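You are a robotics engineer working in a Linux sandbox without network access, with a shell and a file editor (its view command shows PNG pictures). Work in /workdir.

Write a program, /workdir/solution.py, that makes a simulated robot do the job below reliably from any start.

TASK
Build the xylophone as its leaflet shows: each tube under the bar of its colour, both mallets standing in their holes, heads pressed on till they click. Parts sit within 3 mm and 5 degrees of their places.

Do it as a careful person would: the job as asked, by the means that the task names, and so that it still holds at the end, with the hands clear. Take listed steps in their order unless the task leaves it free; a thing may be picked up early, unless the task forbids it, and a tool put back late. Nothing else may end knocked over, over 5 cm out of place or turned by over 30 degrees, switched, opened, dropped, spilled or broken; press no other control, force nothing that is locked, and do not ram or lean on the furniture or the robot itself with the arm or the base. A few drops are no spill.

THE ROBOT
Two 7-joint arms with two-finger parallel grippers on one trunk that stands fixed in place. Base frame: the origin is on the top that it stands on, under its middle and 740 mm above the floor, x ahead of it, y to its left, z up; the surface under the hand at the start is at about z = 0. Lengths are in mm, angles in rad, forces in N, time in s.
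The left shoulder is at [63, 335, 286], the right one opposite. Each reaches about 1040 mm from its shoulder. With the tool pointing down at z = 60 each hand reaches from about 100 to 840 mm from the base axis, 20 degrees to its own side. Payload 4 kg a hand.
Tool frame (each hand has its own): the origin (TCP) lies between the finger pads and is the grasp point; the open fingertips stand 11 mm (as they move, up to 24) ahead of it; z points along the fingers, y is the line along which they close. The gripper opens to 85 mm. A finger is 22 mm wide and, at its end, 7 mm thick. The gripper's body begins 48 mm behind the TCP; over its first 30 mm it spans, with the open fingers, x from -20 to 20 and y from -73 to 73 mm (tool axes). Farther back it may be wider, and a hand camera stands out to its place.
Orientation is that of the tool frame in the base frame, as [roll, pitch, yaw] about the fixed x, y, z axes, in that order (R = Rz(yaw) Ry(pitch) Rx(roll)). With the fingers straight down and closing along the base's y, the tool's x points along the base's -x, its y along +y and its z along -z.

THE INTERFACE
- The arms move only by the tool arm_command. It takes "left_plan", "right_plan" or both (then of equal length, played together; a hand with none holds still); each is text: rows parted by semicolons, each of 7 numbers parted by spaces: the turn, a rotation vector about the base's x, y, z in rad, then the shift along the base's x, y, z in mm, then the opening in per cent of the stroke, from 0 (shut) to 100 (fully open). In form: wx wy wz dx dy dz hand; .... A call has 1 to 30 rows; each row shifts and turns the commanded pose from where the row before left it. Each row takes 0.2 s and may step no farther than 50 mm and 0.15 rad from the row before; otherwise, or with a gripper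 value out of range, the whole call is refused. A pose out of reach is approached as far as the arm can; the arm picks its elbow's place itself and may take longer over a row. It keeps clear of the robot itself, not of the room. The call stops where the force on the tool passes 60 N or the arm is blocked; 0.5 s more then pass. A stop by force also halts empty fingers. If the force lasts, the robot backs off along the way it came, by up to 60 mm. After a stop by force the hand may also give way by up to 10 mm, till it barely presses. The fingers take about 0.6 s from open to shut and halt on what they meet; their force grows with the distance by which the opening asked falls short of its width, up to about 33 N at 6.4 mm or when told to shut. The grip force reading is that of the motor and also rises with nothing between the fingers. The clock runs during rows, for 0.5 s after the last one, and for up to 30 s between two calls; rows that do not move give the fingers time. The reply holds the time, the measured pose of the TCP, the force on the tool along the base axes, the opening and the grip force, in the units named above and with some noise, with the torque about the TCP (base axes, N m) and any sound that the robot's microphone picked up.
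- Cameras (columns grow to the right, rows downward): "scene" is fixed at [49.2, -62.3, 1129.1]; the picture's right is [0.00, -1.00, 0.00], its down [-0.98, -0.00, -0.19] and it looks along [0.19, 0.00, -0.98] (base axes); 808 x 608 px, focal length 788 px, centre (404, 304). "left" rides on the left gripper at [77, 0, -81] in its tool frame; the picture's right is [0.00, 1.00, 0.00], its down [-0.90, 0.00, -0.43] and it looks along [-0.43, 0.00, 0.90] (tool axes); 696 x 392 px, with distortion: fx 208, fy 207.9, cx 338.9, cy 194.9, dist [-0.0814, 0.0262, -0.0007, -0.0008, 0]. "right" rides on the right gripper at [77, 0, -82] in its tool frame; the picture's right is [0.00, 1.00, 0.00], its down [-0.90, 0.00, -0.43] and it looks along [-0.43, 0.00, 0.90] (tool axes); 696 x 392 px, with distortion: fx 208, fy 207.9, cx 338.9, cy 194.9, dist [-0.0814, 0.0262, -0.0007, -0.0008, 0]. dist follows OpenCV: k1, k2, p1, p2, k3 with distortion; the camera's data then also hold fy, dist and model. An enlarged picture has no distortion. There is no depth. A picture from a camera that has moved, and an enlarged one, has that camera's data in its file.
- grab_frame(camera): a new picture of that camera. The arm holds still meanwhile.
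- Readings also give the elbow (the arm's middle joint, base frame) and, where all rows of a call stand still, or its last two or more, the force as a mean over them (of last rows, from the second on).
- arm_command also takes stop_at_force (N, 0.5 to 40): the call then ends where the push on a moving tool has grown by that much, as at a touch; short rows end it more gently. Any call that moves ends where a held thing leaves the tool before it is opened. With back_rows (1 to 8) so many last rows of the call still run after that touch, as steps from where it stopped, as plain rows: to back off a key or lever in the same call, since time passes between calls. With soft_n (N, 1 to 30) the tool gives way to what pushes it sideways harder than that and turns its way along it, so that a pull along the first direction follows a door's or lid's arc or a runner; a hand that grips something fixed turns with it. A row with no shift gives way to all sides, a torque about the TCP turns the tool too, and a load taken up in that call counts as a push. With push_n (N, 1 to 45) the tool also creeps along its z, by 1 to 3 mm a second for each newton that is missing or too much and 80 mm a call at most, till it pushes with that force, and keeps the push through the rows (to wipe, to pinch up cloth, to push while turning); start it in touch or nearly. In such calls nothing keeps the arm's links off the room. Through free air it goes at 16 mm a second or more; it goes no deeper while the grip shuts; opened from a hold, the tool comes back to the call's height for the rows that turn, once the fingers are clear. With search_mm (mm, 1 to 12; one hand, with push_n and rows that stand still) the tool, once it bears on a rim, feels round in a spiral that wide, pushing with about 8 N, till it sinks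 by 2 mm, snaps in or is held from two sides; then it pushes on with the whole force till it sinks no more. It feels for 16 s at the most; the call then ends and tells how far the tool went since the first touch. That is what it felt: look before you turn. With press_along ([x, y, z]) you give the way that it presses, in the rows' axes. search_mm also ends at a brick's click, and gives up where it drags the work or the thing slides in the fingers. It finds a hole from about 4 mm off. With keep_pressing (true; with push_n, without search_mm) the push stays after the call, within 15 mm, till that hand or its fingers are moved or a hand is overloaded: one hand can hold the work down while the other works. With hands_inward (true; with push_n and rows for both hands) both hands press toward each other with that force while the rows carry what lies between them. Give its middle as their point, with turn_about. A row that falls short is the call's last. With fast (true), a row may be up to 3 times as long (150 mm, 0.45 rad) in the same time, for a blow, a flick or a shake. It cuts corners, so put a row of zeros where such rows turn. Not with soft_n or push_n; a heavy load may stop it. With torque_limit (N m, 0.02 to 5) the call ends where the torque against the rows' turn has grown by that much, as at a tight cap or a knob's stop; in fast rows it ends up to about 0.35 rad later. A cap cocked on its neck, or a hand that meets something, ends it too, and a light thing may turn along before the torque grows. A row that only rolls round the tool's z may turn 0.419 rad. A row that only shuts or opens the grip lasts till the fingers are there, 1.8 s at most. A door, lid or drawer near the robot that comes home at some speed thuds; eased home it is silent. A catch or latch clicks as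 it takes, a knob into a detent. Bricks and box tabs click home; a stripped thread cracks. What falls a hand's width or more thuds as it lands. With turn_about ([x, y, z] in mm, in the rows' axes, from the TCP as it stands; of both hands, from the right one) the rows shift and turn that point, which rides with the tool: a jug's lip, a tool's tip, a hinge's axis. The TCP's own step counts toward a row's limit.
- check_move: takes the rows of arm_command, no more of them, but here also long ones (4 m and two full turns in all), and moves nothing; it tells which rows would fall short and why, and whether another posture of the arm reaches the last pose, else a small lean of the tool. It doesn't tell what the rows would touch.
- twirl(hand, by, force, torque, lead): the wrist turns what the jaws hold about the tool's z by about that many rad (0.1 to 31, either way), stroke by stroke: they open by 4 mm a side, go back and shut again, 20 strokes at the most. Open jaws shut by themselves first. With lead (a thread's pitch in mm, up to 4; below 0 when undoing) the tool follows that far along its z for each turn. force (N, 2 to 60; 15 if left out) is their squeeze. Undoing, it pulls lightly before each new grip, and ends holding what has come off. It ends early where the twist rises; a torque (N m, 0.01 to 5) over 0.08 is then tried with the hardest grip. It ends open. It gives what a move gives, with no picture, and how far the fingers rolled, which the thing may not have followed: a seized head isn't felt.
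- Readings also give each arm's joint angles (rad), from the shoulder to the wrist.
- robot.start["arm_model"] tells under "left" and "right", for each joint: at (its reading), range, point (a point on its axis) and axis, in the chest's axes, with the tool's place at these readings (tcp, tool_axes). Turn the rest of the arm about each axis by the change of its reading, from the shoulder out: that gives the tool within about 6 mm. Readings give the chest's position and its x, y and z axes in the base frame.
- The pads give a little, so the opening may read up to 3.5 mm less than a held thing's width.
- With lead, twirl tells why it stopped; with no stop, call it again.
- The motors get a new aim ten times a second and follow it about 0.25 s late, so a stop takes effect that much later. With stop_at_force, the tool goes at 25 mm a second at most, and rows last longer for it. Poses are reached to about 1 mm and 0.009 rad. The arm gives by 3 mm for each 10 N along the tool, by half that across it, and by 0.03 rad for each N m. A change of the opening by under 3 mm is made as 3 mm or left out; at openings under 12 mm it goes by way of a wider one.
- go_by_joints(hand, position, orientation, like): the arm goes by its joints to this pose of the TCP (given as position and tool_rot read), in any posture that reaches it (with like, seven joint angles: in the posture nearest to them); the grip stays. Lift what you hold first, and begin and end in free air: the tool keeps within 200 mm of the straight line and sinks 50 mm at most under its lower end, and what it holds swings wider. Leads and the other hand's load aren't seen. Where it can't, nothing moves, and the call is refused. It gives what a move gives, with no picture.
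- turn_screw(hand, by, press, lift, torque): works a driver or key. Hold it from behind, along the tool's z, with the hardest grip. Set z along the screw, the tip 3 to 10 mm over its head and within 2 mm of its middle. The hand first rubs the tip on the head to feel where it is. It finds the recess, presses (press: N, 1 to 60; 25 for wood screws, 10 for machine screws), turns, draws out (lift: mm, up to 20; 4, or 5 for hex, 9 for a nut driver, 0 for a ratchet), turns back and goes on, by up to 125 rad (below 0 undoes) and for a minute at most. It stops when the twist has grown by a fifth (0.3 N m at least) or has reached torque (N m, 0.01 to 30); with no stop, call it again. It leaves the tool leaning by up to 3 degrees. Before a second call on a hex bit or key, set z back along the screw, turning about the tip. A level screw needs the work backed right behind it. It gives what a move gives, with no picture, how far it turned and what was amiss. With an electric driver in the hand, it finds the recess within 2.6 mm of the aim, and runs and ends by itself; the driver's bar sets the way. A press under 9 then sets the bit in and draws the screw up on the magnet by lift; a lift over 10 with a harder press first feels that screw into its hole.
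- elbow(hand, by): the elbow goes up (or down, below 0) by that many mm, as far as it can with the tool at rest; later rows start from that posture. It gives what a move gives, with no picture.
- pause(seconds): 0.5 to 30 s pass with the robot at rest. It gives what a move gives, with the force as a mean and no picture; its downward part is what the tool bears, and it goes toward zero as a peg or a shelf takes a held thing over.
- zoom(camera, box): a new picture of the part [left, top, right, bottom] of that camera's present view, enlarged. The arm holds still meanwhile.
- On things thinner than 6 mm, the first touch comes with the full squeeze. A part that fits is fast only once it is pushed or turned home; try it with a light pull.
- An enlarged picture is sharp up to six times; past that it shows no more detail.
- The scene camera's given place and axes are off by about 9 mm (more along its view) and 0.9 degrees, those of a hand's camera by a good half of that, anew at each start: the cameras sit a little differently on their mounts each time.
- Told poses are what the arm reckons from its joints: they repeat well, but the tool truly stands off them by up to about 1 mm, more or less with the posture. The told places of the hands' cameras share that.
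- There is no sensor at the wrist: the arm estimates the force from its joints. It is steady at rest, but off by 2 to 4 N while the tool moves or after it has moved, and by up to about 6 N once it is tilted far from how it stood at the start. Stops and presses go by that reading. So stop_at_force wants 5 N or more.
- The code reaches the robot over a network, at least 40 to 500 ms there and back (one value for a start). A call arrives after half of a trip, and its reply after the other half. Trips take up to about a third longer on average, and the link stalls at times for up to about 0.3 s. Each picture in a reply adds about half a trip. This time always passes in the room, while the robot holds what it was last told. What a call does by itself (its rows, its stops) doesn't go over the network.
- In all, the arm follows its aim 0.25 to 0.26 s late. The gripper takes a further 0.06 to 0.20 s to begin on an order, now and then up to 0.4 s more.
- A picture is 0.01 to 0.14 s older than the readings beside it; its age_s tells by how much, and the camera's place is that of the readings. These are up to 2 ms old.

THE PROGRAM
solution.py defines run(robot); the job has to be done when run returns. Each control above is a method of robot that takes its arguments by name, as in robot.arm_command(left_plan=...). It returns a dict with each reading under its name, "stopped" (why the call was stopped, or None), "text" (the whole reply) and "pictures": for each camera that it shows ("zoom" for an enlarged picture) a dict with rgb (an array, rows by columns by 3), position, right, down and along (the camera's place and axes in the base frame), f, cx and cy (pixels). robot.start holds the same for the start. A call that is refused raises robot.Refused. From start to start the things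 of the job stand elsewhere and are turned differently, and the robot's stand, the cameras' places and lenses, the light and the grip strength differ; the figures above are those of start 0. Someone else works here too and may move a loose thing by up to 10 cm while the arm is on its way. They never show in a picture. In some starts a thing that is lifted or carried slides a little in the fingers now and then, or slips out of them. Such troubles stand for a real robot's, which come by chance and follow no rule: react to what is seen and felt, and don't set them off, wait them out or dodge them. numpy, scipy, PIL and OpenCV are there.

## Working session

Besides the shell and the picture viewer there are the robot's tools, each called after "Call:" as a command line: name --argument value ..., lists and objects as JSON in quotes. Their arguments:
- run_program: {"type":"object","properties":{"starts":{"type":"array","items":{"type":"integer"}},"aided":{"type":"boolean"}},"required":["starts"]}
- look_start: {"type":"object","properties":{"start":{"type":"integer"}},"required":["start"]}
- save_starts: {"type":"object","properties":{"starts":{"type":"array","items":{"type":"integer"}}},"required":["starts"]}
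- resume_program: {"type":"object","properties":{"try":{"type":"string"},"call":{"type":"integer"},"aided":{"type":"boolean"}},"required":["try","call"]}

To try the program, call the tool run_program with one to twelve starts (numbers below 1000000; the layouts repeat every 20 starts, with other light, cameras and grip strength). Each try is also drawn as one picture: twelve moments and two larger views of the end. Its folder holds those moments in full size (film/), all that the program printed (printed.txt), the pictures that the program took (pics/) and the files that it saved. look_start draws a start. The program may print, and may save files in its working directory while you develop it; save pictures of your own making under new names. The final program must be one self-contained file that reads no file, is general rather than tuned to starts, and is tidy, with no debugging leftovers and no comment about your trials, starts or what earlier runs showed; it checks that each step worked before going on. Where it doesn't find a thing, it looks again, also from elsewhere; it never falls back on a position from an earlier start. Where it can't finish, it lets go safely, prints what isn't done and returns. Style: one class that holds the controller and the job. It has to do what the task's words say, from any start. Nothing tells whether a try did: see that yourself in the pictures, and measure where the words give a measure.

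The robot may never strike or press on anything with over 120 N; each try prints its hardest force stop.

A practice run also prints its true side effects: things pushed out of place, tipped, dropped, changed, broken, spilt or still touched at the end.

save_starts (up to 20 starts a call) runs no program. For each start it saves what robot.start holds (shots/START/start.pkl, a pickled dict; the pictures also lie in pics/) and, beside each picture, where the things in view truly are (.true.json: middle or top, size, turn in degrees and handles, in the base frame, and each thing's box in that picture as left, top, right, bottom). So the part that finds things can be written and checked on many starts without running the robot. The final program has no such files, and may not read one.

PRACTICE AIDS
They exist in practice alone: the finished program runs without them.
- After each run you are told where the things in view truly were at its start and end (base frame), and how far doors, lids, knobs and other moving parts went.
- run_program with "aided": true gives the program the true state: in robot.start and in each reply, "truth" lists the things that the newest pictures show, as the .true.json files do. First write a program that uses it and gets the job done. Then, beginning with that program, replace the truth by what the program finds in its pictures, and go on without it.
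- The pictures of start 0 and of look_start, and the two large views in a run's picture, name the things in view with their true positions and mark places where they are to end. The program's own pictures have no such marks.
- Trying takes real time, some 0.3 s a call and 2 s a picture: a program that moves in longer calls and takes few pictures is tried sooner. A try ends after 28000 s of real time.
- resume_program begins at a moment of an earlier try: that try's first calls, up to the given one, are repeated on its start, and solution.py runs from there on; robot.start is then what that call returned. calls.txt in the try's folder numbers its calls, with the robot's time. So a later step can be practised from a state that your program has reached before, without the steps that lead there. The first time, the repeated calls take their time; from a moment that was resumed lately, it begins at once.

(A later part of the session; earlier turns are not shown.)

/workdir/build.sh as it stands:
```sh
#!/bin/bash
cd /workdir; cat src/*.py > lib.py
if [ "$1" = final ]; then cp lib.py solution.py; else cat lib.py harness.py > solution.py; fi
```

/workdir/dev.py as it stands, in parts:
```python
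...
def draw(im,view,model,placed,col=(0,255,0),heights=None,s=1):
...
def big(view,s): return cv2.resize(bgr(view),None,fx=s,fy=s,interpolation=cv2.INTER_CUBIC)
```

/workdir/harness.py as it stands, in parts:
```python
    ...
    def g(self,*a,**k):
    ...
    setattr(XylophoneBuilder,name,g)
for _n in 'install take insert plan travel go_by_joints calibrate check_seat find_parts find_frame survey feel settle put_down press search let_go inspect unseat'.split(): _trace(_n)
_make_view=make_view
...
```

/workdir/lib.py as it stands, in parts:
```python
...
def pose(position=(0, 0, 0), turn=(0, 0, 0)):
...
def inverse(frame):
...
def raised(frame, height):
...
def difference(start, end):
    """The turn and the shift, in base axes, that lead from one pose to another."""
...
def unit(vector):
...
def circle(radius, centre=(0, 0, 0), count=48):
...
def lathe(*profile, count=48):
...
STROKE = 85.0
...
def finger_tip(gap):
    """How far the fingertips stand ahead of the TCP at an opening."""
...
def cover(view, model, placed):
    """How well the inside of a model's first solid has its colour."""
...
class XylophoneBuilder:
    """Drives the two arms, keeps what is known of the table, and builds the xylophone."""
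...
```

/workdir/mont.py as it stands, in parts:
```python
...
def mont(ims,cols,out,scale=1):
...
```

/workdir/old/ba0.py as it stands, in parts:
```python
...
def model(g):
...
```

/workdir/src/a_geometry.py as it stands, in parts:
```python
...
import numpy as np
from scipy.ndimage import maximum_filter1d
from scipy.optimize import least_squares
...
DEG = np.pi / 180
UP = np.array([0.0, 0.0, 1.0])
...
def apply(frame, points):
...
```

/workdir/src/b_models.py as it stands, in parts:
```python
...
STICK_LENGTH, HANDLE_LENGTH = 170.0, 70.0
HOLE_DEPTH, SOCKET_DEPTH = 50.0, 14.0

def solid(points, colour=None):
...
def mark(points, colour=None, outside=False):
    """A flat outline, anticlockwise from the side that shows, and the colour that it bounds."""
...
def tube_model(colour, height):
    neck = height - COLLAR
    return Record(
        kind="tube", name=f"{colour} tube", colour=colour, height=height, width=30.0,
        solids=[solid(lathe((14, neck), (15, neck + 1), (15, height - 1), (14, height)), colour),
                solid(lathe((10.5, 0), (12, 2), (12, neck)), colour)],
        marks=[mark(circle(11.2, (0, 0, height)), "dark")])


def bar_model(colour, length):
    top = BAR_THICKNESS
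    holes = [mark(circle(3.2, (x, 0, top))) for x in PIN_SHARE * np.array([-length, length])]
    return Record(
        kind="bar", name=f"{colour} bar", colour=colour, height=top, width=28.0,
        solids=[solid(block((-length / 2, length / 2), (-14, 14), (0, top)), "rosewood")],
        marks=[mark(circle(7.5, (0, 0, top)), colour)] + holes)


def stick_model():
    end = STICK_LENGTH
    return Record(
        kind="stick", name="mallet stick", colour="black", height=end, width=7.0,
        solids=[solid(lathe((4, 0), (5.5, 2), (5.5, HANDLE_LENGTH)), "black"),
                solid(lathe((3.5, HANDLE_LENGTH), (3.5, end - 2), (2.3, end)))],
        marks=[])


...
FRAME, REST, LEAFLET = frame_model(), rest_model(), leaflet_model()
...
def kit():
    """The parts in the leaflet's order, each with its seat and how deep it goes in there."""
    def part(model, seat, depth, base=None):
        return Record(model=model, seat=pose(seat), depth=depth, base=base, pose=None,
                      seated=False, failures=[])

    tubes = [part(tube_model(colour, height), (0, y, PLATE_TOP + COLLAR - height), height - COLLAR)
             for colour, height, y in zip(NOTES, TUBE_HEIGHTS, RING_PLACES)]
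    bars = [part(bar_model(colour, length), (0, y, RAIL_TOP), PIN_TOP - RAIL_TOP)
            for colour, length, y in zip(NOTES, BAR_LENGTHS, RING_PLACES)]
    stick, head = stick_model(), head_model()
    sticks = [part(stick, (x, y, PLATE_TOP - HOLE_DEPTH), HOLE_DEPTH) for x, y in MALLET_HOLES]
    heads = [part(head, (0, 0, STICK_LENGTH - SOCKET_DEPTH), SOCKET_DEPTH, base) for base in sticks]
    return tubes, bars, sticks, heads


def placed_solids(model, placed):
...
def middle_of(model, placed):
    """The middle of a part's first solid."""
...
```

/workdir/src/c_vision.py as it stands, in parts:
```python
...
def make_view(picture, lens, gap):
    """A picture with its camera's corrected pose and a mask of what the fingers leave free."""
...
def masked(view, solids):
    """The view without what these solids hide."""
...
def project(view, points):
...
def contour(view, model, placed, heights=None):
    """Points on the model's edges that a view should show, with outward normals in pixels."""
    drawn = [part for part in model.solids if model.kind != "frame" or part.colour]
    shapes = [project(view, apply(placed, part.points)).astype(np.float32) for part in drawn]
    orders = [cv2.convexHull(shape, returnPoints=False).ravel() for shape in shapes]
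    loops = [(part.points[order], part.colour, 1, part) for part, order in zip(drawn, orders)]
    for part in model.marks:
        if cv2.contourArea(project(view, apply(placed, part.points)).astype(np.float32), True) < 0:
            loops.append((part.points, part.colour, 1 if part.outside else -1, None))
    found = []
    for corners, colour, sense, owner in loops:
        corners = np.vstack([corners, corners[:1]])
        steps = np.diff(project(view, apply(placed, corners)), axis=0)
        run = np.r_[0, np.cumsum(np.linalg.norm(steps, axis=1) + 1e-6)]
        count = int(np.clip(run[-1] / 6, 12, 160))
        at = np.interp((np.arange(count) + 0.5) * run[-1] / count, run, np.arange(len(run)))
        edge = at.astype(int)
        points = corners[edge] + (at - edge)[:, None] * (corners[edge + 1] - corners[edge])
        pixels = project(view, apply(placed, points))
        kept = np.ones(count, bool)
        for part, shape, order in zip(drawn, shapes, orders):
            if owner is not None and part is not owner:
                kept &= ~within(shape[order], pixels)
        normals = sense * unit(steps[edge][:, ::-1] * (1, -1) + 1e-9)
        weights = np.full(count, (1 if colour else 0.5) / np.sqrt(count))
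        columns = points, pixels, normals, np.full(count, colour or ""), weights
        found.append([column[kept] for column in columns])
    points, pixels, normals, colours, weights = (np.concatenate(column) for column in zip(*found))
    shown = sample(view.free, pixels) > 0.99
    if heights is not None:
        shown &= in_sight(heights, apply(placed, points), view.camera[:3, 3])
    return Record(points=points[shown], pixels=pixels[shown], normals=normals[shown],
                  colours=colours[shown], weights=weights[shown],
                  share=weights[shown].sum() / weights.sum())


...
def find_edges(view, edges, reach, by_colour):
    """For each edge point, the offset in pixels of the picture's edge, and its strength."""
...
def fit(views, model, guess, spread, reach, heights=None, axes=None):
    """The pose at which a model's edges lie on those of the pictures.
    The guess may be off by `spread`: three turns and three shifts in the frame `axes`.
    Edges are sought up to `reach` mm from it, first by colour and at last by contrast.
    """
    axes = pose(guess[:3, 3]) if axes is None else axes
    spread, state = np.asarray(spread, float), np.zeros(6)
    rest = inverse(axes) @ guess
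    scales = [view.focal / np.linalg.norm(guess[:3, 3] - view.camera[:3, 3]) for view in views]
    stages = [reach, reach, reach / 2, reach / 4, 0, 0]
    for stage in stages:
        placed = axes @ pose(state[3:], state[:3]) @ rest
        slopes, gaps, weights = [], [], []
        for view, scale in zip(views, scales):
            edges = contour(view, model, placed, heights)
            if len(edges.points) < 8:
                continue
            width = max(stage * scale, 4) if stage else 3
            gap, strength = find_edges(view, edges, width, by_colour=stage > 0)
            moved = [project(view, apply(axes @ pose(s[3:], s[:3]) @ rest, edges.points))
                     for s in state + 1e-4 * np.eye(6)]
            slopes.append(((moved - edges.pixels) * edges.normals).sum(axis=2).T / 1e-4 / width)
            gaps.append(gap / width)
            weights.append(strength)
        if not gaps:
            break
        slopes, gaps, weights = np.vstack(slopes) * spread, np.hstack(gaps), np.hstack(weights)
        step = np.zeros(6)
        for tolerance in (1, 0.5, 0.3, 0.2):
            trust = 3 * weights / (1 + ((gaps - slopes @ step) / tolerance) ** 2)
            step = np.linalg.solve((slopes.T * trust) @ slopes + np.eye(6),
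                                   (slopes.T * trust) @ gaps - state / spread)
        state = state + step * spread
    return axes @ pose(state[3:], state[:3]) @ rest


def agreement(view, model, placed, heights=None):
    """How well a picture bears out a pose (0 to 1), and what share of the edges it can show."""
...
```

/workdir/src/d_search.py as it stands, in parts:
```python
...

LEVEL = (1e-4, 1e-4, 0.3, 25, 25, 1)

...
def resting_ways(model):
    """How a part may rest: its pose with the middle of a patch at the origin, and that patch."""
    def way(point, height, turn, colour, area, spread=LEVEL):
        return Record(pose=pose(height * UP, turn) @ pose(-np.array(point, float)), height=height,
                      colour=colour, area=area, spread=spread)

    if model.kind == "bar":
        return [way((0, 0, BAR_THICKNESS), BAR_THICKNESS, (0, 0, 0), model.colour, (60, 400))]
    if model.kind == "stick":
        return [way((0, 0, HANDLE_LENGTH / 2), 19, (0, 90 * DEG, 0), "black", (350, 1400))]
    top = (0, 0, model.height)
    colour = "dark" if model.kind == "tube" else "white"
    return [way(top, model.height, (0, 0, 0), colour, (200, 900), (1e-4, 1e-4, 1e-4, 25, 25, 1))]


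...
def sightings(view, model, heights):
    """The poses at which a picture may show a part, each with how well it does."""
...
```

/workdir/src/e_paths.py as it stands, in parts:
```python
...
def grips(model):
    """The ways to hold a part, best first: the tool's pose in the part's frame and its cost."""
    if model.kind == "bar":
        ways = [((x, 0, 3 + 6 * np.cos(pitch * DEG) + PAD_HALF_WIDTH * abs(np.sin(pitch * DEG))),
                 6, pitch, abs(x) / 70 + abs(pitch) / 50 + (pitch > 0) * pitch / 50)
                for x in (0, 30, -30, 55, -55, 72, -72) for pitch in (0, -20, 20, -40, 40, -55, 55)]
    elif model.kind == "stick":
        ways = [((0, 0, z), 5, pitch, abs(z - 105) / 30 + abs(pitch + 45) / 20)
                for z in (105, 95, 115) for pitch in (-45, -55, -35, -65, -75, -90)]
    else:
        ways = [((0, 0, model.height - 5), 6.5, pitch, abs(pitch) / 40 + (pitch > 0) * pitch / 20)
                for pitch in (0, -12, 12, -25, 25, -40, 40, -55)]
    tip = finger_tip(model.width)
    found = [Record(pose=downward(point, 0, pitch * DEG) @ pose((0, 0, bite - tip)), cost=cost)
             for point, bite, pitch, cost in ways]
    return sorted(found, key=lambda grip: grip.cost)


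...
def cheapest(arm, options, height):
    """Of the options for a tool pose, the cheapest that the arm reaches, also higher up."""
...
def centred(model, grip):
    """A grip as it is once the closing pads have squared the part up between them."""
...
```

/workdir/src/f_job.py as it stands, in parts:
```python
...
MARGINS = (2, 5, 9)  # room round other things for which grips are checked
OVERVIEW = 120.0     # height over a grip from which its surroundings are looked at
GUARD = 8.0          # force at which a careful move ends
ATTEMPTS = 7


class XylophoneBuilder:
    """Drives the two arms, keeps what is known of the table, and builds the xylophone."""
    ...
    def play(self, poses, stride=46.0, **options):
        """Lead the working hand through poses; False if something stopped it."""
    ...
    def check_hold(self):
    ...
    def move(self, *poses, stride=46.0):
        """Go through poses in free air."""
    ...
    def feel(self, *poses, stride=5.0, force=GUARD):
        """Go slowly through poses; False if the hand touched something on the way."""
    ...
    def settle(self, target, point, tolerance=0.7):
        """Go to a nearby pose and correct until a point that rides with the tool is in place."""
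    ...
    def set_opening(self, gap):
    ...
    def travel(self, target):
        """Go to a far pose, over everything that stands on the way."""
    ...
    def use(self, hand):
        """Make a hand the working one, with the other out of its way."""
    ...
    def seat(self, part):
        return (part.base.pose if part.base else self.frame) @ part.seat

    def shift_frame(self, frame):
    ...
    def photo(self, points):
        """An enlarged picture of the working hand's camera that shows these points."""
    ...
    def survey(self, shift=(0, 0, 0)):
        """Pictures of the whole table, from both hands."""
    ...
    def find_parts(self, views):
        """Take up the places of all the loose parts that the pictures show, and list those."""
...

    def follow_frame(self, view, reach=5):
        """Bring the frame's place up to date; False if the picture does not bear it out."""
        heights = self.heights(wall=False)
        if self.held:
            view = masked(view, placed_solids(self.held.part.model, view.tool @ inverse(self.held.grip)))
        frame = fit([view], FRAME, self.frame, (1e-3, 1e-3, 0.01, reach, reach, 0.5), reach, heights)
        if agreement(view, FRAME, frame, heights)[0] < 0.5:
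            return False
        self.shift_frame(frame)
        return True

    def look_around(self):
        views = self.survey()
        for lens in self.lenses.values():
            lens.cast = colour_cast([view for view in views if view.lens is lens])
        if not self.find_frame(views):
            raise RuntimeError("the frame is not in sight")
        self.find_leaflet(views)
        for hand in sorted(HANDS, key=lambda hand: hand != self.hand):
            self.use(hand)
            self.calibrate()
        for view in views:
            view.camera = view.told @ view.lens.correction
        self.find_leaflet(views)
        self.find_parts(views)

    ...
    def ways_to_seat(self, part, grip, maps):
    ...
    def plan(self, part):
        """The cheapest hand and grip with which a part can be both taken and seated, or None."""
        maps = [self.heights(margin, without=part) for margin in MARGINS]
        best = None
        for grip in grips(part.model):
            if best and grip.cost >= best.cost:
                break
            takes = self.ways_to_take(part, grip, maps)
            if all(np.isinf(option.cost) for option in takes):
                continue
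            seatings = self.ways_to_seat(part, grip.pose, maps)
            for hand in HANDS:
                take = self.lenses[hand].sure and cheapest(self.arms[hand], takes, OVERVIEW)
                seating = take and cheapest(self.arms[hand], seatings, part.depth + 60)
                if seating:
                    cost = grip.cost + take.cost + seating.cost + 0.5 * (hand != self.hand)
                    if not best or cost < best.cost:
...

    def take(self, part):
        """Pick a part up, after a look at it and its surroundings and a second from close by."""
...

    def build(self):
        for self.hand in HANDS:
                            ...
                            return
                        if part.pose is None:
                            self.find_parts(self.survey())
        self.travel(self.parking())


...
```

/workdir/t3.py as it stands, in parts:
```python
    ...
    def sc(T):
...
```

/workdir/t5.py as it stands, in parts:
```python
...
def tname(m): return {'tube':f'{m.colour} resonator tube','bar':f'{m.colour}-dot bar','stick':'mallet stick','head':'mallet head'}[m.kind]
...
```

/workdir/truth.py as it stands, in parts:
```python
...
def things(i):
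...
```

View /workdir/v/a.jpg

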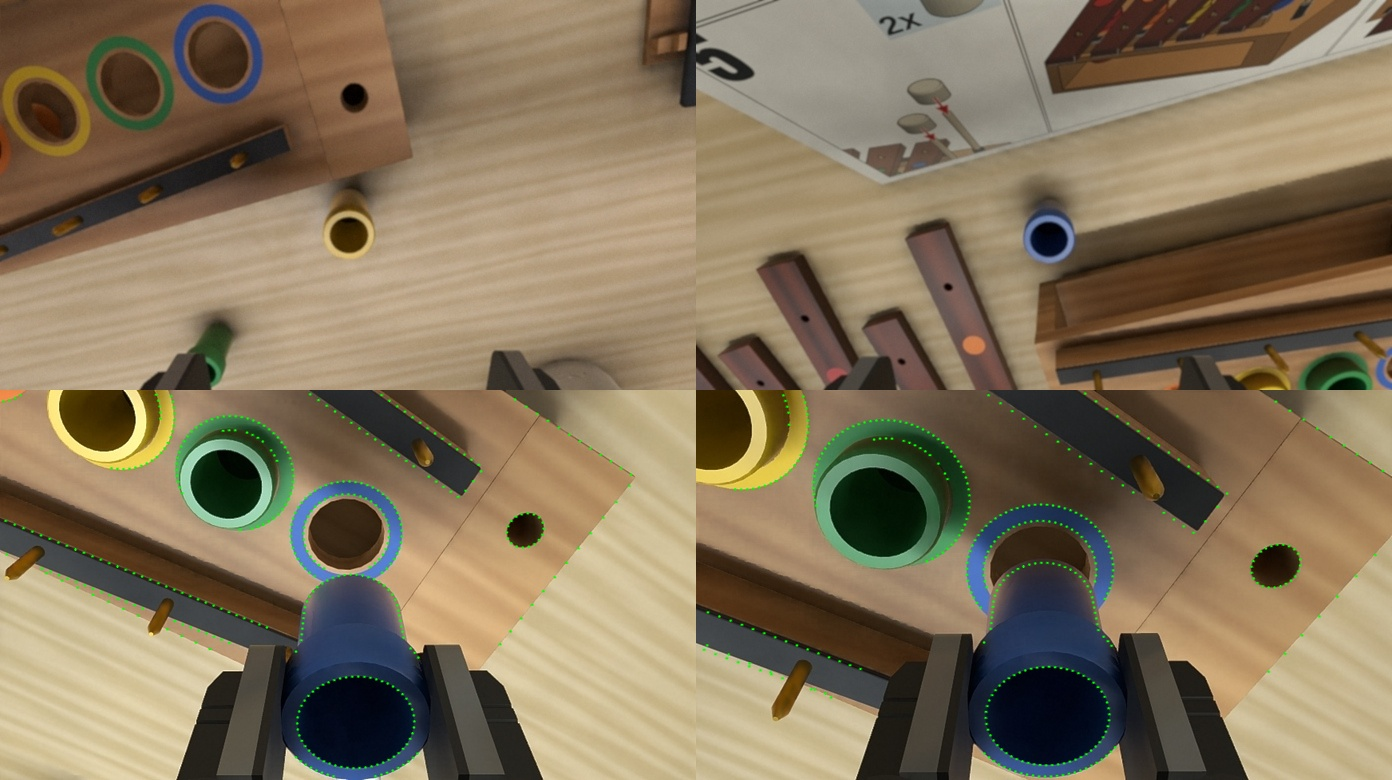

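```bash
cd /workdir && grep "blue-dot\|fit take bar" runs/011_start127/log.txt | sed 's/  */ /g; s/, / /g' | cut -c1-150 | tail -9; cat > rv.py <<'EOF'
from dev import *
import glob,types
def run_dir(n): return sorted(glob.glob('runs/*'+n))[-1]
def load(n): return pickle.load(open(run_dir(n)+'/views.pkl','rb'))
def view(V,i):
    v=V[i];r=make_view(dict(v['pic'],rgb=cv2.imdecode(v['jpg'],1)[...,::-1]),v['lens'],v['gap']);r.index=i;return r
def model_of(kind,colour):
    return FRAME if kind=='frame' else [p.model for s in kit() for p in s if p.model.kind==kind and p.model.colour==colour][0]
def snap(n,clock):
    S=[pickle.loads(s) for s in pickle.load(open(run_dir(n)+'/snaps.pkl','rb'))]
    s=min(S,key=lambda s:abs(s['clock']-clock));j=XylophoneBuilder.__new__(XylophoneBuilder);vars(j).update(s);return j
EOF
python - <<'EOF'
from rv import *
# radial profiles across the model's circles at the take, where the height is known
ims=[]
for n,kind,col in (('011_start124','tube','blue'),('011_start120','tube','red'),('011_start127','tube','yellow'),('011_start127','stick','black')):
    V,F=load(n);f=[f for f in F if f[1]=='take' and f[2]==kind and f[3]==col][0];v=view(V,f[0]);m=model_of(kind,col)
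    P=f[5].copy()
    if kind=='tube': P=fit([v],m,pose(P[:3,3]*(1,1,0)),(1e-4,1e-4,1e-4,4,4,1e-3),3)
    px=project(v,np.vstack(placed_solids(m,P)));lo=np.maximum(px.min(0)-15,0).astype(int);hi=(px.max(0)+15).astype(int)
    if kind=='stick': hi[1]=lo[1]+170;lo[0]-=30;hi[0]+=30
    s=700/(hi[1]-lo[1]);im=draw(big(v,s),v,m,P,s=s)[int(lo[1]*s):int(hi[1]*s),int(lo[0]*s):int(hi[0]*s)];ims.append(im)
cv2.imwrite('v/a.jpg',np.hstack([cv2.resize(i,(i.shape[1],700)) for i in ims]))
EOF
```

```text
 348.9 fit take bar view45 at [150.7 -65.1 -0.5] d [-0. 0. -0.] [ 0.1 0.3 -0.3] agree 0.87 1.00
 380.5 fit take bar view50 at [450.7 362.3 -0.4] d [-0. -0. 0.001] [ 0.2 -0.1 -0.2] agree 0.95 1.00
 411.1 fit take bar view55 at [257.3 124.5 -0.6] d [-0. 0. -0.] [-0.4 -0.3 -0.1] agree 0.99 1.00
 454.3 fit take bar view60 at [237.1 260.7 -0.6] d [-0. -0. 0.001] [ 0.2 0.1 -0.4] agree 0.94 1.00
 469.7 TRUE blue-dot bar [271.0 178.0 6.0] -98.0 0
 513.7 fit take bar view70 at [270.8 176.4 -0.8] d [-0. 0. -0.001] [-0.2 -0.3 -0.6] agree 0.95 0.96
 523.5 TRUE blue-dot bar [328.0 -124.0 174.0] -90.0 0
 525.7 TRUE blue-dot bar [329.0 -124.0 133.0] -90.0 1
 535.0 TRUE blue-dot bar [329.0 -123.0 100.0] -90.0 0
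```

View /workdir/v/a.jpg

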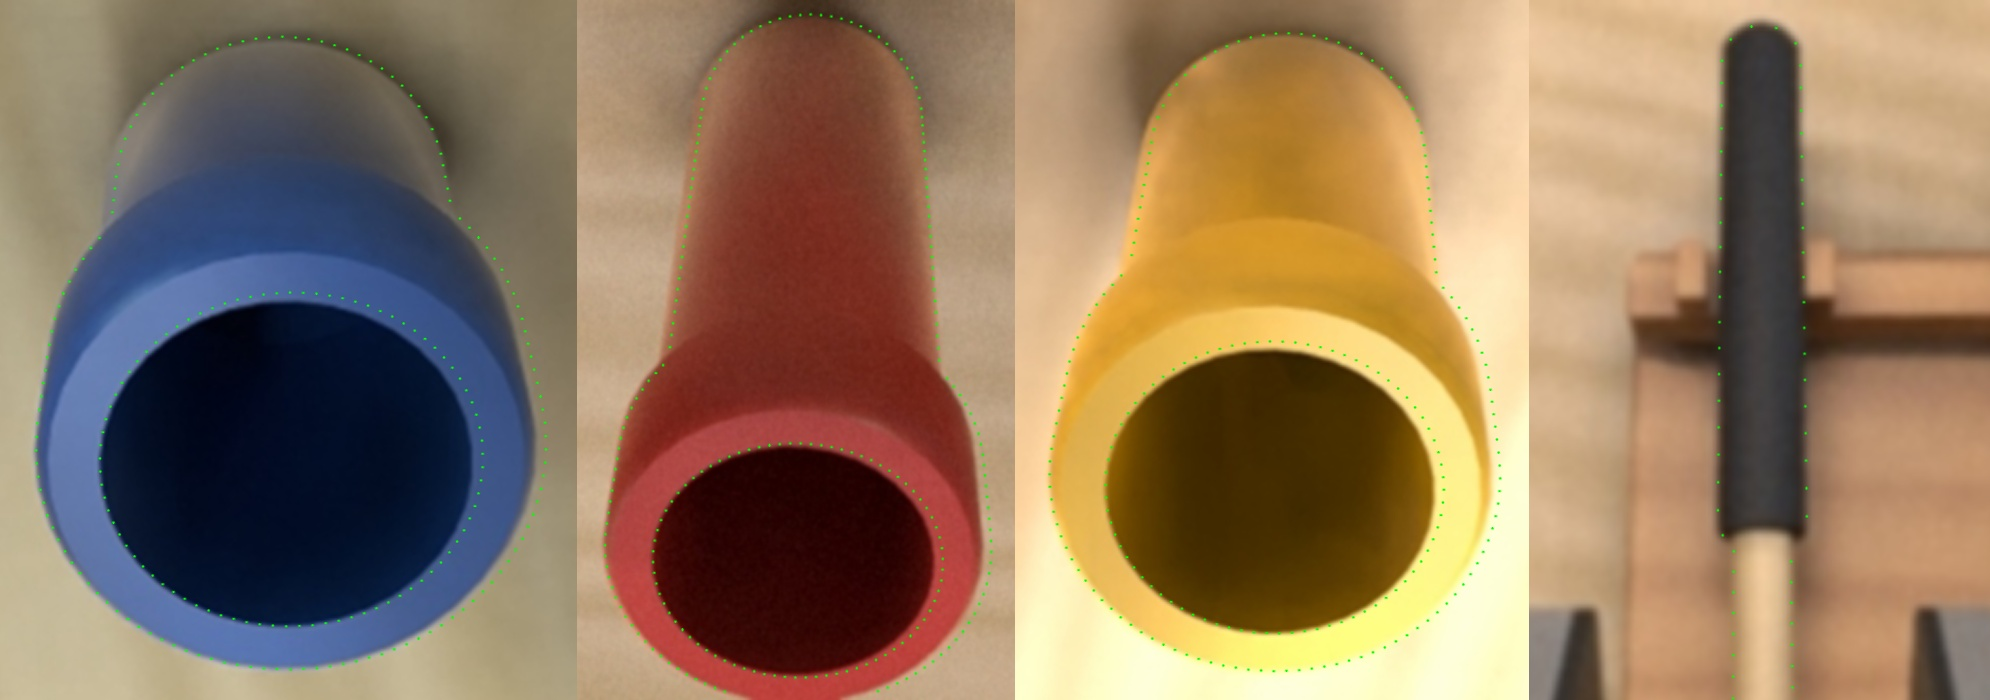

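```bash
cd /workdir && cat t3.py truth.py; sed -n 1,25p t2.py; python - <<'EOF'
def sub(f,a,b):
    s=open(f).read();assert a in s,(f,a);open(f,'w').write(s.replace(a,b,1))
C='src/c_vision.py'
sub(C,'''    for corners, colour, sense, owner in loops:''','''    for loop, (corners, colour, sense, owner) in enumerate(loops):''')
sub(C,'''np.full(count, colour or ""), weights
''','''np.full(count, colour or ""), weights, np.full(count, loop)
''')
sub(C,'''    points, pixels, normals, colours, weights = (np.concatenate(column) for column in zip(*found))''','''    points, pixels, normals, colours, weights, loops = map(np.concatenate, zip(*found))''')
sub(C,'''colours=colours[shown], weights=weights[shown],''','''colours=colours[shown], weights=weights[shown], loops=loops[shown],''')
s=open(C).read()
a=s.index('    for stage in stages:');b=s.index('    return axes @ pose(state[3:], state[:3]) @ rest')
s=s[:a]+'''    for stage in stages:
        placed = axes @ pose(state[3:], state[:3]) @ rest
        slopes, swells, gaps, weights = [], [], [], []
        for view, scale in zip(views, scales):
            edges = contour(view, model, placed, heights)
            if len(edges.points) < 8:
                continue
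            width = max(stage * scale, 4) if stage else max(0.8 * scale, 3)
            gap, strength = find_edges(view, edges, width, by_colour=stage > 0)
            moved = [project(view, apply(axes @ pose(s[3:], s[:3]) @ rest, edges.points))
                     for s in state + 1e-4 * np.eye(6)]
            slopes.append(((moved - edges.pixels) * edges.normals).sum(axis=2).T / 1e-4 / width)
            swells.append((edges.loops[:, None] == np.unique(edges.loops)) * (0.5 + 0.15 * scale) / width)
            gaps.append(gap / width)
            weights.append(strength)
        if not gaps:
            break
        slopes = np.hstack([np.vstack(slopes) * spread, block_diag(*swells)])
        gaps, weights, step = np.hstack(gaps), np.hstack(weights), np.zeros(slopes.shape[1])
        pull = np.r_[state / spread, step[6:]]
        for tolerance in (1, 0.5, 0.3, 0.2):
            trust = 3 * weights / (1 + ((gaps - slopes @ step) / tolerance) ** 2)
            step = np.linalg.solve((slopes.T * trust) @ slopes + np.eye(len(step)),
                                   (slopes.T * trust) @ gaps - pull)
        state = state + step[:6] * spread
'''+s[b:]
open(C,'w').write(s)
sub('src/a_geometry.py','from scipy.ndimage','from scipy.linalg import block_diag\nfrom scipy.ndimage')
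EOF
./build.sh; cat > t7.py <<'EOF'
from rv import *
import collections
B=collections.defaultdict(list)
for d in sorted(glob.glob('runs/01[01]_*')):
    V,F=pickle.load(open(d+'/views.pkl','rb'))
    for f in F:
        if f[1]!='take': continue
        v=view(V,f[0]);m=model_of(f[2],f[3]);P=f[5].copy()
        if m.kind=='stick':
            x,y,_=P[:3,2];P=pose((*P[:2,3],19),np.arctan2(y,x)*UP)@pose(turn=(0,90*DEG,0))
        else: P[2,3]=0
        P=fit([v],m,P,(1e-4,1e-4,.02,4,4,1e-3),3)
        e=contour(v,m,P);sc=v.focal/((apply(P,e.points)-v.camera[:3,3])@v.camera[:3,2]);g,s=find_edges(v,e,max(3,.9*sc.mean()),False)
        for l in np.unique(e.loops):
            k=(e.loops==l)&(s>.5)
            if m.kind=='stick':
                for nm,kk in (('end',e.points[:,2]<1.5),('side',(e.points[:,2]>4)&(e.points[:,2]<66)),('sh',abs(e.points[:,2]-70)<.1),('shaft',e.points[:,2]>72)):
                    if (k&kk).any(): B[m.kind,l,nm].append(np.median((g/sc)[k&kk]))
            elif m.kind=='tube' and l<2:
                z=e.points[:,2]-(m.height if l==0 else 0)
                for nm,kk in ((('top',z>-1.5),('mid',(z<-1.5)&(z>-10.5)),('low',z<-10.5)) if l==0 else (('foot',z<2.1),('side',z>3))):
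                    if (k&kk).any(): B[m.kind,l,nm].append(np.median((g/sc)[k&kk]))
            elif k.sum()>5: B[m.kind,l,''].append(np.median((g/sc)[k]))
for k in sorted(B): print(k,len(B[k]),np.percentile(B[k],[15,50,85]).round(2))
EOF
python t7.py
```

```text
from t2 import *
from truth import things
import re
FR={0:(378,-110),1:(378,-10),2:(378,-10),3:(328,-410),4:(328,40),5:(378,-10),6:(378,-110),7:(328,-60),8:(328,-310),9:(378,-110),10:(378,-10),12:(378,-110),13:(378,-10),15:(328,-60),16:(378,-360),18:(328,-360),19:(378,-10)}
F=frame_model();LF=leaflet_model()
M=[tube_model(c,h) for c,h in zip(NOTES,TUBE_HEIGHTS)]+[bar_model(c,h) for c,h in zip(NOTES,BAR_LENGTHS)]+[stick_model(),head_model()]
def tname(m): return {'tube':f'{m.colour} resonator tube','bar':f'{m.colour}-dot bar','stick':'mallet stick','head':'mallet head'}[m.kind]
for s in map(int,sys.argv[1:]):
    st,L,V=load(s);t0=time.time();c=[]
    for v in V:
        seen=[]
        for g in frame_guesses(v):
            if any(np.abs(difference(g,o)/(.1,.1,.1,12,12,12)).max()<1 for o in seen): continue
            seen.append(g);T=fit([v],F,g,(.01,.01,.1,15,15,8),10);c.append((*agreement(v,F,T),T))
    c.sort(key=lambda a:-a[0]*min(a[1],.8));fr=c[0][2];fr=pose(fr[:3,3]*(1,1,0),difference(np.eye(4),fr)[:3]*UP)
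    print(s,'frame',fr[:2,3]-FR[s%20],'good',np.array([a[0] for a in c if np.linalg.norm(a[2][:2,3]-FR[s%20])<15]).round(2),'bad',np.array([a[0] for a in c if np.linalg.norm(a[2][:2,3]-FR[s%20])>=15][:2]).round(2),round(time.time()-t0,1))
    t0=time.time();hm=height_map([apply(fr,p.points) for p in F.solids])
    def sc(T):
        a=np.array([agreement(v,LF,T,hm) for v in V]);return a[:,0]@a[:,1]
    far=[v for v in V if contour(v,LF,fr@pose((140,0,0))).share>.15]
    G=[fit(far,LF,fr@pose((x,y,0)),(1e-4,1e-4,.1,50,50,.1),40,hm) for x in (110,170) for y in (-60,0,60)]
    lf=max(G,key=sc);tl=[t for t in things(s%20) if 'xylophone leaflet' in t['name']]
    0 and print('  leaflet',apply(lf,(96.5,0,0))[:2].round(),round(difference(np.eye(4),lf)[2]/DEG),np.array([sc(g) for g in G]).round(2),[(t['centre'][:2],t['yaw']+90) for t in tl],round(time.time()-t0,1))
    hm=height_map([apply(fr,p.points) for p in F.solids]+[apply(lf,p) for p in leaflet_obstacles()]);t0=time.time();out=[]
    for m in M:
        tr=[np.array(t['centre'][:2]) for t in things(s%20) if t['name']==tname(m)]
        c=[a for v in V for a in sightings(v,m,hm) if a[1]>.5]
        mid=lambda T:apply(T,(0,0,85 if m.kind=='stick' else 0))[:2]
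        good=[max([a[0] for a in c if np.linalg.norm(mid(a[2])-p)<22],default=0) for p in tr]
        bad=max([(round(a[0],2),*mid(a[2]).astype(int).tolist()) for a in c if all(np.linalg.norm(mid(a[2])-p)>=22 for p in tr)],default=(0,))
        out.append('%s%s %s%s'%(m.colour[0],m.kind[0],'/'.join('%d'%(100*g) for g in good),' !%s'%(bad,) if bad[0]>.35 else ''))
    print('  ','; '.join(out),round(time.time()-t0,1))
import json,pickle
def things(i):
    seen=set();out=[]
    for c in ['scene','left','right']:
        for t in json.load(open(f'shots/{i}/pics/000_{c}.true.json'))['things']:
            k=(t['name'],tuple(t.get('centre',t.get('top',[0]))))
            if k in seen: continue
            seen.add(k); out.append(t)
    return out
if __name__=='__main__':
  for i in range(20):
    print('---',i)
    s=pickle.load(open(f'shots/{i}/start.pkl','rb'))
    print(s['left_position'],s['right_position'],s['pictures']['scene']['position'],s['pictures']['scene']['f'], s['left_tool_rot'],s['right_tool_rot'])
    out=[]
    for t in things(i):
        if 'yaw' not in t: out.append(t['name']); continue
        out.append('%s %d,%d/%d'%(t['name'].replace(' resonator tube','T').replace('-dot bar','B').replace('mallet ','').replace('xylophone ',''),*t['centre'][:2],t['yaw']))
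    print('; '.join(out))
from dev import *
def load(s,run='009'):
    st,lenses,shots=pickle.load(open(f'runs/{run}_start{s}/shots.pkl','rb'))
    V=[make_view(z,lenses[h],g) for h,t,z,g in shots]
    for h in HANDS: lenses[h].cast=colour_cast([v for v in V if v.lens is lenses[h]])
    return st,lenses,V
PAL=dict(red=(0,0,255),orange=(0,128,255),yellow=(0,255,255),green=(0,200,0),blue=(255,0,0),rosewood=(120,0,120),beech=(90,130,170),black=(0,0,0),white=(255,255,255))
def classes(v):
    L=np.stack([likeness(v,c) for c in PAL]);im=np.array(list(PAL.values()),float)[L.argmax(0)]
    w=np.clip(L.max(0)*2-.6,0,1)[...,None]
    return (im*w+(1-w)*np.array((150,170,150))).astype(np.uint8)
if __name__=='__main__':
    ims=[]
    for a in sys.argv[1:]:
        s,k=map(int,a.split(':'));st,L,V=load(s);print(L['left'].cast,L['right'].cast,V[0].focal)
        ims+=[bgr(V[k]),classes(V[k])]
    mont(ims,4,'v/a.jpg',.7)
('bar', np.int64(0), '') 28 [-0.17 -0.13 -0.08]
('bar', np.int64(1), '') 28 [0.47 0.53 0.6 ]
('bar', np.int64(2), '') 27 [-0.59 -0.43 -0.3 ]
('bar', np.int64(3), '') 26 [-0.52 -0.27 -0.  ]
('stick', np.int64(0), 'end') 6 [-0.41 -0.22 -0.15]
('stick', np.int64(0), 'sh') 6 [-0.3  -0.26 -0.2 ]
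('stick', np.int64(0), 'side') 6 [-0.26 -0.18 -0.15]
('stick', np.int64(1), 'shaft') 6 [-0.52 -0.46 -0.26]
('tube', np.int64(0), 'low') 38 [-0.21 -0.15 -0.11]
('tube', np.int64(0), 'mid') 38 [-0.34 -0.31 -0.25]
('tube', np.int64(0), 'top') 38 [-0.35 -0.31 -0.26]
('tube', np.int64(1), 'foot') 38 [0.04 0.18 0.32]
('tube', np.int64(1), 'side') 38 [-0.63  0.37  0.51]
('tube', np.int64(2), '') 38 [-0.36 -0.31 -0.29]
```

```bash
cd /workdir && python - <<'EOF'
def sub(f,a,b):
    s=open(f).read();assert a in s,(f,a);open(f,'w').write(s.replace(a,b,1))
def between(f,a,b,new):
    s=open(f).read();i=s.index(a);j=s.index(b,i);open(f,'w').write(s[:i]+new+s[j:])
M='src/b_models.py'
sub(M,'HOLE_DEPTH, SOCKET_DEPTH = 50.0, 14.0','HOLE_DEPTH, SOCKET_DEPTH = 45.0, 14.0')
between(M,'        solids=[solid(lathe((14, neck)','\n\ndef bar_model','''        solids=[solid(lathe((13.9, neck), (14.7, neck + 1), (14.7, height - 1), (13.9, height)), colour),
                solid(lathe((10.8, 0), (12.3, 2), (12.3, neck)))],
        marks=[mark(circle(10.9, (0, 0, height)), "dark")])
''')
sub(M,'circle(3.2, (x, 0, top))','circle(2.8, (x, 0, top))')
sub(M,'circle(7.5, (0, 0, top))','circle(8, (0, 0, top))')
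sub(M,'lathe((4, 0), (5.5, 2), (5.5, HANDLE_LENGTH))','lathe((4, 0), (5.35, 2), (5.35, HANDLE_LENGTH))')
sub(M,'lathe((3.5, HANDLE_LENGTH), (3.5, end - 2), (2.3, end))','lathe((3.25, HANDLE_LENGTH), (3.25, end - 2), (2.3, end))')
sub(M,'''    heads = [part(head, (0, 0, STICK_LENGTH - SOCKET_DEPTH), SOCKET_DEPTH, base) for base in sticks]''','''    heads = [part(head, apply(base.seat, (0, 0, STICK_LENGTH - SOCKET_DEPTH)), SOCKET_DEPTH, base)
             for base in sticks]''')
sub('src/d_search.py','LEVEL = (1e-4, 1e-4, 0.3, 25, 25, 1)','LEVEL = (1e-4, 1e-4, 0.3, 25, 25, 0.2)')
sub('src/d_search.py','(1e-4, 1e-4, 1e-4, 25, 25, 1)','(1e-4, 1e-4, 1e-4, 25, 25, 0.2)')
P='src/e_paths.py'
sub(P,'''        ways = [((0, 0, model.height - 5), 6.5, pitch,''','''        bite = 7.0 if model.kind == "tube" else 9.0
        ways = [((0, 0, model.height - 5), bite, pitch,''')
J='src/f_job.py'
sub(J,"return (part.base.pose if part.base else self.frame) @ part.seat","return self.frame @ part.seat")
sub(J,"0.5 * (hand != self.hand)","1.0 * (hand != self.hand)")
between(J,'    def follow_frame','    def look_around','''    def past_load(self, view):
        """The view without what the part in the hand hides."""
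        if not self.held:
            return view
        return masked(view, placed_solids(self.held.part.model, view.tool @ inverse(self.held.grip)))

    def follow_frame(self, view, reach=4):
        """Bring the frame's place up to date; False if the picture does not bear it out."""
        view, heights = self.past_load(view), self.heights(wall=False)
        frame = fit([view], FRAME, self.frame, (1e-4, 1e-4, 0.002 * reach, reach, reach, 0.1), reach, heights)
        if agreement(view, FRAME, frame, heights)[0] < 0.5:
            return False
        self.shift_frame(frame)
        return True

''')
between(J,'    def take(self','    def build(self','''    def confirm(self, part):
        """Measure a resting part's place anew from close by."""
        view = self.photo(np.vstack(placed_solids(part.model, part.pose)))
        heights = self.heights(without=part, loose=False, wall=False)
        placed = fit([view], part.model, part.pose, (1e-4, 1e-4, 0.03, 3, 3, 0.05), 4, heights,
                     pose(middle_of(part.model, part.pose)))
        if agreement(view, part.model, placed, heights)[0] < 0.55:
            raise RuntimeError(f"the {part.model.name} has been moved")
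        part.pose = placed

    def take(self, part):
        """Pick a part up, with a look at it from above, from close by and before the fingers shut."""
        plan = self.plan(part)
        if not plan:
            raise RuntimeError(f"no grip on the {part.model.name}")
        self.use(plan.hand)
        self.openings[self.hand] = STROKE
        self.travel(raised(plan.take.tool, OVERVIEW))
        overview = self.photo(circle(120, middle_of(part.model, part.pose)))
        if not any(part is seen for seen in self.find_parts([overview])):
            part.pose = None
            raise RuntimeError(f"the {part.model.name} is not where it was")
        plan = self.plan(part)
        if not plan or plan.hand != self.hand:
            raise RuntimeError(f"the {part.model.name} has been moved")
        grip = inverse(part.pose) @ plan.take.tool
        self.openings[self.hand] = plan.take.gap
        if np.abs(difference(raised(plan.take.tool, OVERVIEW), self.tool()) / ([0.2] * 3 + [15] * 3)).max() > 1:
            self.travel(raised(plan.take.tool, OVERVIEW))
        self.move(raised(plan.take.tool, OVERVIEW), raised(plan.take.tool, 30), stride=30)
        try:
            self.confirm(part)
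            tool = part.pose @ grip
            if not self.feel(raised(tool, 20), tool):
                part.failures.append(tool)
                raise RuntimeError(f"the fingers touched something beside the {part.model.name}")
            self.confirm(part)
            self.set_opening(0)
            self.held = Record(part=part, grip=centred(part.model, inverse(part.pose) @ self.tool()))
            self.check_hold()
        except RuntimeError:
            self.set_opening(plan.take.gap)
            self.move(raised(self.tool(), 60), stride=20)
            raise
        self.move(raised(self.tool(), 40), stride=15)

    def measure_grip(self, view):
        """Find how the part sits between the fingers, in case it has slid."""
        model = self.held.part.model
        axes = view.tool @ pose((0, 0, finger_tip(model.width) - 6))
        guess = view.tool @ inverse(self.held.grip)
        firm = fit([view], model, guess, (0.01, 1e-4, 0.01, 0.02, 0.7, 0.02), 2, axes=axes)
        slid = fit([view], model, guess, (0.01, 0.06, 0.01, 2, 0.7, 2), 8, axes=axes)
        scores = [agreement(view, model, placed)[0] for placed in (firm, slid)]
        if max(scores) < 0.35:
            raise RuntimeError(f"the {model.name} is not seen between the fingers")
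        has_slid = scores[1] > scores[0] + (0.08 if model.kind in ("tube", "head") else -0.02)
        self.held.grip = inverse(slid if has_slid else firm) @ view.tool

    def aim(self, part, spin):
        """Look at the held part and its seat: the tool's poses at the seat's mouth and in the seat."""
        placed = self.tool() @ inverse(self.held.grip)
        view = self.photo(np.vstack([placed_solids(part.model, placed)[0], circle(15, placed[:3, 3]),
                                     circle(35, self.seat(part)[:3, 3] + part.depth * UP)]))
        self.measure_grip(view)
        if not self.follow_frame(view):
            raise RuntimeError("the frame has been moved")
        home = self.seat(part) @ spin @ self.held.grip
        lean = self.follow_stick(part.base, view) if part.base else np.zeros(3)
        return pose(lean + part.depth * UP) @ home, home

    def follow_stick(self, stick, view):
        """How far the tip of a standing stick leans out of the upright."""
        heights, upright = self.heights(without=stick, wall=False), self.seat(stick)
        stick.pose = fit([self.past_load(view)], stick.model, stick.pose, (0.02, 0.02, 1e-4, 0.3, 0.3, 0.1),
                         4, heights, pose(apply(upright, (0, 0, HOLE_DEPTH / 2))))
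        return apply(stick.pose, (0, 0, STICK_LENGTH)) - apply(upright, (0, 0, STICK_LENGTH))

    def enter(self, part, mouth):
        """Feel for the seat's mouth, along the line that the camera judges worst."""
        foot = inverse(self.held.grip)[:3, 3]
        across = unit(mouth[:3, 1] * (1, 1, 0))
        for along, aside in PECKS:
            over = pose(along * np.cross(across, UP) + aside * across) @ mouth
            self.settle(raised(over, 4), foot)
            self.feel(raised(over, -ENTRY - 2), stride=2)
            if self.tool()[2, 3] < mouth[2, 3] - ENTRY:
                return True
            self.move(raised(self.tool(), 6), stride=10)
        return False

    def insert(self, part):
        """Carry the held part to its seat and lower it in."""
        maps = [self.heights(margin) for margin in MARGINS]
        options = self.ways_to_seat(part, self.held.grip, maps)
        seating = cheapest(self.arms[self.hand], options, part.depth + 60)
        if not seating:
            raise RuntimeError(f"no room to seat the {part.model.name}")
        self.travel(raised(seating.tool, part.depth + 55))
        mouth, home = self.aim(part, seating.spin)
        for _ in range(2):
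            self.move(raised(mouth, 30 if part.base else 18), stride=20)
            mouth, home = self.aim(part, seating.spin)
            if self.enter(part, mouth):
                break
        else:
            raise RuntimeError(f"the {part.model.name} does not go in")
        if part.base:
            self.play([self.aims[self.hand]] * 15, push_n=28, press_along=[0, 0, -1])
        else:
            self.feel(raised(self.aims[self.hand], home[2, 3] + seating.drop + 0.5 - self.tool()[2, 3]))
        self.held = None
        self.set_opening(part.model.width + 6)
        part.pose, part.seated = self.seat(part), True
        self.move(raised(self.tool(), 25), stride=10)
        self.move(raised(self.tool(), 70), stride=30)

    def check_seat(self, part):
        view = self.photo(np.vstack([circle(70, middle_of(part.model, part.pose)),
                                     *placed_solids(part.model, part.pose)]))
        self.follow_frame(view)
        heights = self.heights(without=part, wall=False)
        placed = fit([view], part.model, part.pose, (0.02, 0.02, 0.02, 2, 2, 3), 4, heights,
                     pose(middle_of(part.model, part.pose)))
        return agreement(view, part.model, placed, heights), difference(part.pose, placed)

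    def install(self, part):
        self.take(part)
        self.insert(part)
        self.check_seat(part)

''')
sub(J,'ATTEMPTS = 7\n','''ATTEMPTS = 7
ENTRY = 5.0          # depth from which a part has found its seat's mouth
PECKS = ((0, 0), (2, 0), (-2, 0), (4, 0), (-4, 0), (0, 1.5), (0, -1.5))
''')
sub(J,'''                        if part.pose is None:
                            self.find_parts(self.survey())''','''                        if part.pose is None:
                            self.find_parts(self.survey())
                        if part.pose is None:
                            break''')
sub('harness.py','feel settle put_down','enter put_down')
EOF
./build.sh; cat > t8.py <<'EOF'
"""detection scores in overview/survey pictures of runs: python t8.py pattern"""
from rv import *
from truth import things
from t5 import tname
import collections,re
M=list({p.model.name:p.model for s in kit() for p in s}.values())
good=collections.defaultdict(list);bad=collections.defaultdict(list)
for d in sorted(glob.glob('runs/'+sys.argv[1])):
    V,F=pickle.load(open(d+'/views.pkl','rb'));lay=int(d.split('start')[1])%20;T=things(lay)
    S=[pickle.loads(s) for s in pickle.load(open(d+'/snaps.pkl','rb'))];fitted={f[0] for f in F}
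    for i in range(len(V)):
        if i in fitted: continue
        j=XylophoneBuilder.__new__(XylophoneBuilder);vars(j).update(min(S,key=lambda s:abs(s['clock']-V[i]['clock'])));j.held=None
        v=view(V,i);h=j.heights(loose=False,wall=False)
        for m in M:
            if all(p.seated for p in j.parts if p.model.name==m.name): continue
            tr=[np.array(t['centre'][:2]) for t in T if t['name']==tname(m)]
            for sc,sh,P in sightings(v,m,h):
                if sh<(.85 if m.kind=='stick' else .55): continue
                c=apply(P,(0,0,85 if m.kind=='stick' else 0))[:2]
                (good if min(np.linalg.norm(c-t) for t in tr)<14 else bad)[m.name].append((round(sc,2),d[-7:],i))
for m in M: print(m.name,len(good[m.name]),np.percentile([g[0] for g in good[m.name]],[5,25,50]).round(2),sorted(good[m.name])[:2],'BAD',sorted(bad[m.name])[-2:])
EOF
time python t8.py '011_*' | sed "s/'//g; s/tart//g"
```

```text
red tube 24 [0.64 0.83 0.89] [(0.55, 120, 7), (0.61, 120, 6)] BAD [(0.39, 126, 6), (0.45, 120, 5)]
orange tube 21 [0.76 0.84 0.89] [(0.75, 124, 6), (0.76, 124, 19)] BAD [(0.45, 127, 4), (0.51, 126, 2)]
yellow tube 28 [0.66 0.8  0.84] [(0.64, 120, 41), (0.66, 120, 7)] BAD [(0.62, 126, 2), (0.72, 126, 4)]
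green tube 44 [0.81 0.89 0.9 ] [(0.78, 127, 6), (0.78, 127, 7)] BAD [(0.41, 126, 4), (0.55, 124, 5)]
blue tube 31 [0.83 0.88 0.9 ] [(0.77, 127, 6), (0.83, 120, 40)] BAD [(0.4, 127, 6), (0.59, 127, 6)]
red bar 34 [0.93 0.97 0.97] [(0.9, 126, 43), (0.93, 120, 61)] BAD [(0.64, 120, 46), (0.69, 120, 43)]
orange bar 44 [0.83 0.94 0.98] [(0.75, 127, 0), (0.82, 127, 24)] BAD [(0.64, 124, 3), (0.7, 127, 3)]
yellow bar 27 [0.9  0.97 0.98] [(0.84, 126, 48), (0.89, 124, 2)] BAD [(0.28, 126, 5), (0.29, 126, 2)]
green bar 44 [0.88 0.96 0.97] [(0.86, 124, 24), (0.86, 126, 53)] BAD []
blue bar 39 [0.89 0.96 0.98] [(0.86, 127, 54), (0.88, 126, 63)] BAD [(0.99, 127, 69), (1.0, 127, 67)]
mallet stick 90 [0.77 0.85 0.9 ] [(0.65, 120, 27), (0.73, 120, 45)] BAD [(0.77, 126, 1), (0.78, 120, 1)]
mallet head 84 [0.85 0.89 0.92] [(0.78, 127, 44), (0.84, 127, 24)] BAD [(0.7, 120, 38), (0.72, 127, 64)]
real	0m47.967s
user	0m47.550s
sys	0m1.211s
```

```bash
cd /workdir && cat > t9.py <<'EOF'
from rv import *
from truth import things
from t5 import tname
ims=[]
for a in sys.argv[1:]:
    n,i,kind,col,want=a.split(':');V,F=load(n);v=view(V,int(i));j=snap(n,V[int(i)]['clock']);j.held=None;m=model_of(kind,col);h=j.heights(loose=False,wall=False)
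    sc,sh,P=min(sightings(v,m,h),key=lambda s:abs(s[0]-float(want)))
    c=project(v,middle_of(m,P)).astype(int);r=70 if kind in('stick','bar') else 35;s=170/r
    im=cv2.copyMakeBorder(draw(big(v,s),v,m,P,heights=h,s=s),170,170,170,170,0);x,y=(c*s).astype(int).clip(0);im=im[y:y+340,x:x+340].copy()
    cv2.putText(im,'%s %s %.2f c%.2f'%(col,kind,sc,cover(v,m,P)),(3,18),0,.55,(0,0,255),2);ims.append(im)
mont(ims,4,'v/a.jpg')
EOF
python t9.py 011_start126:1:stick:black:.77 011_start120:1:stick:black:.78 011_start126:4:tube:yellow:.72 011_start127:3:bar:orange:.7 011_start120:43:bar:red:.69 011_start127:64:head:white:.72 011_start120:38:head:white:.70 011_start120:6:tube:red:.61 011_start120:41:tube:yellow:.64 011_start120:27:stick:black:.65 011_start127:0:bar:orange:.75 011_start120:7:tube:yellow:.66
```

```text
(no output)
```

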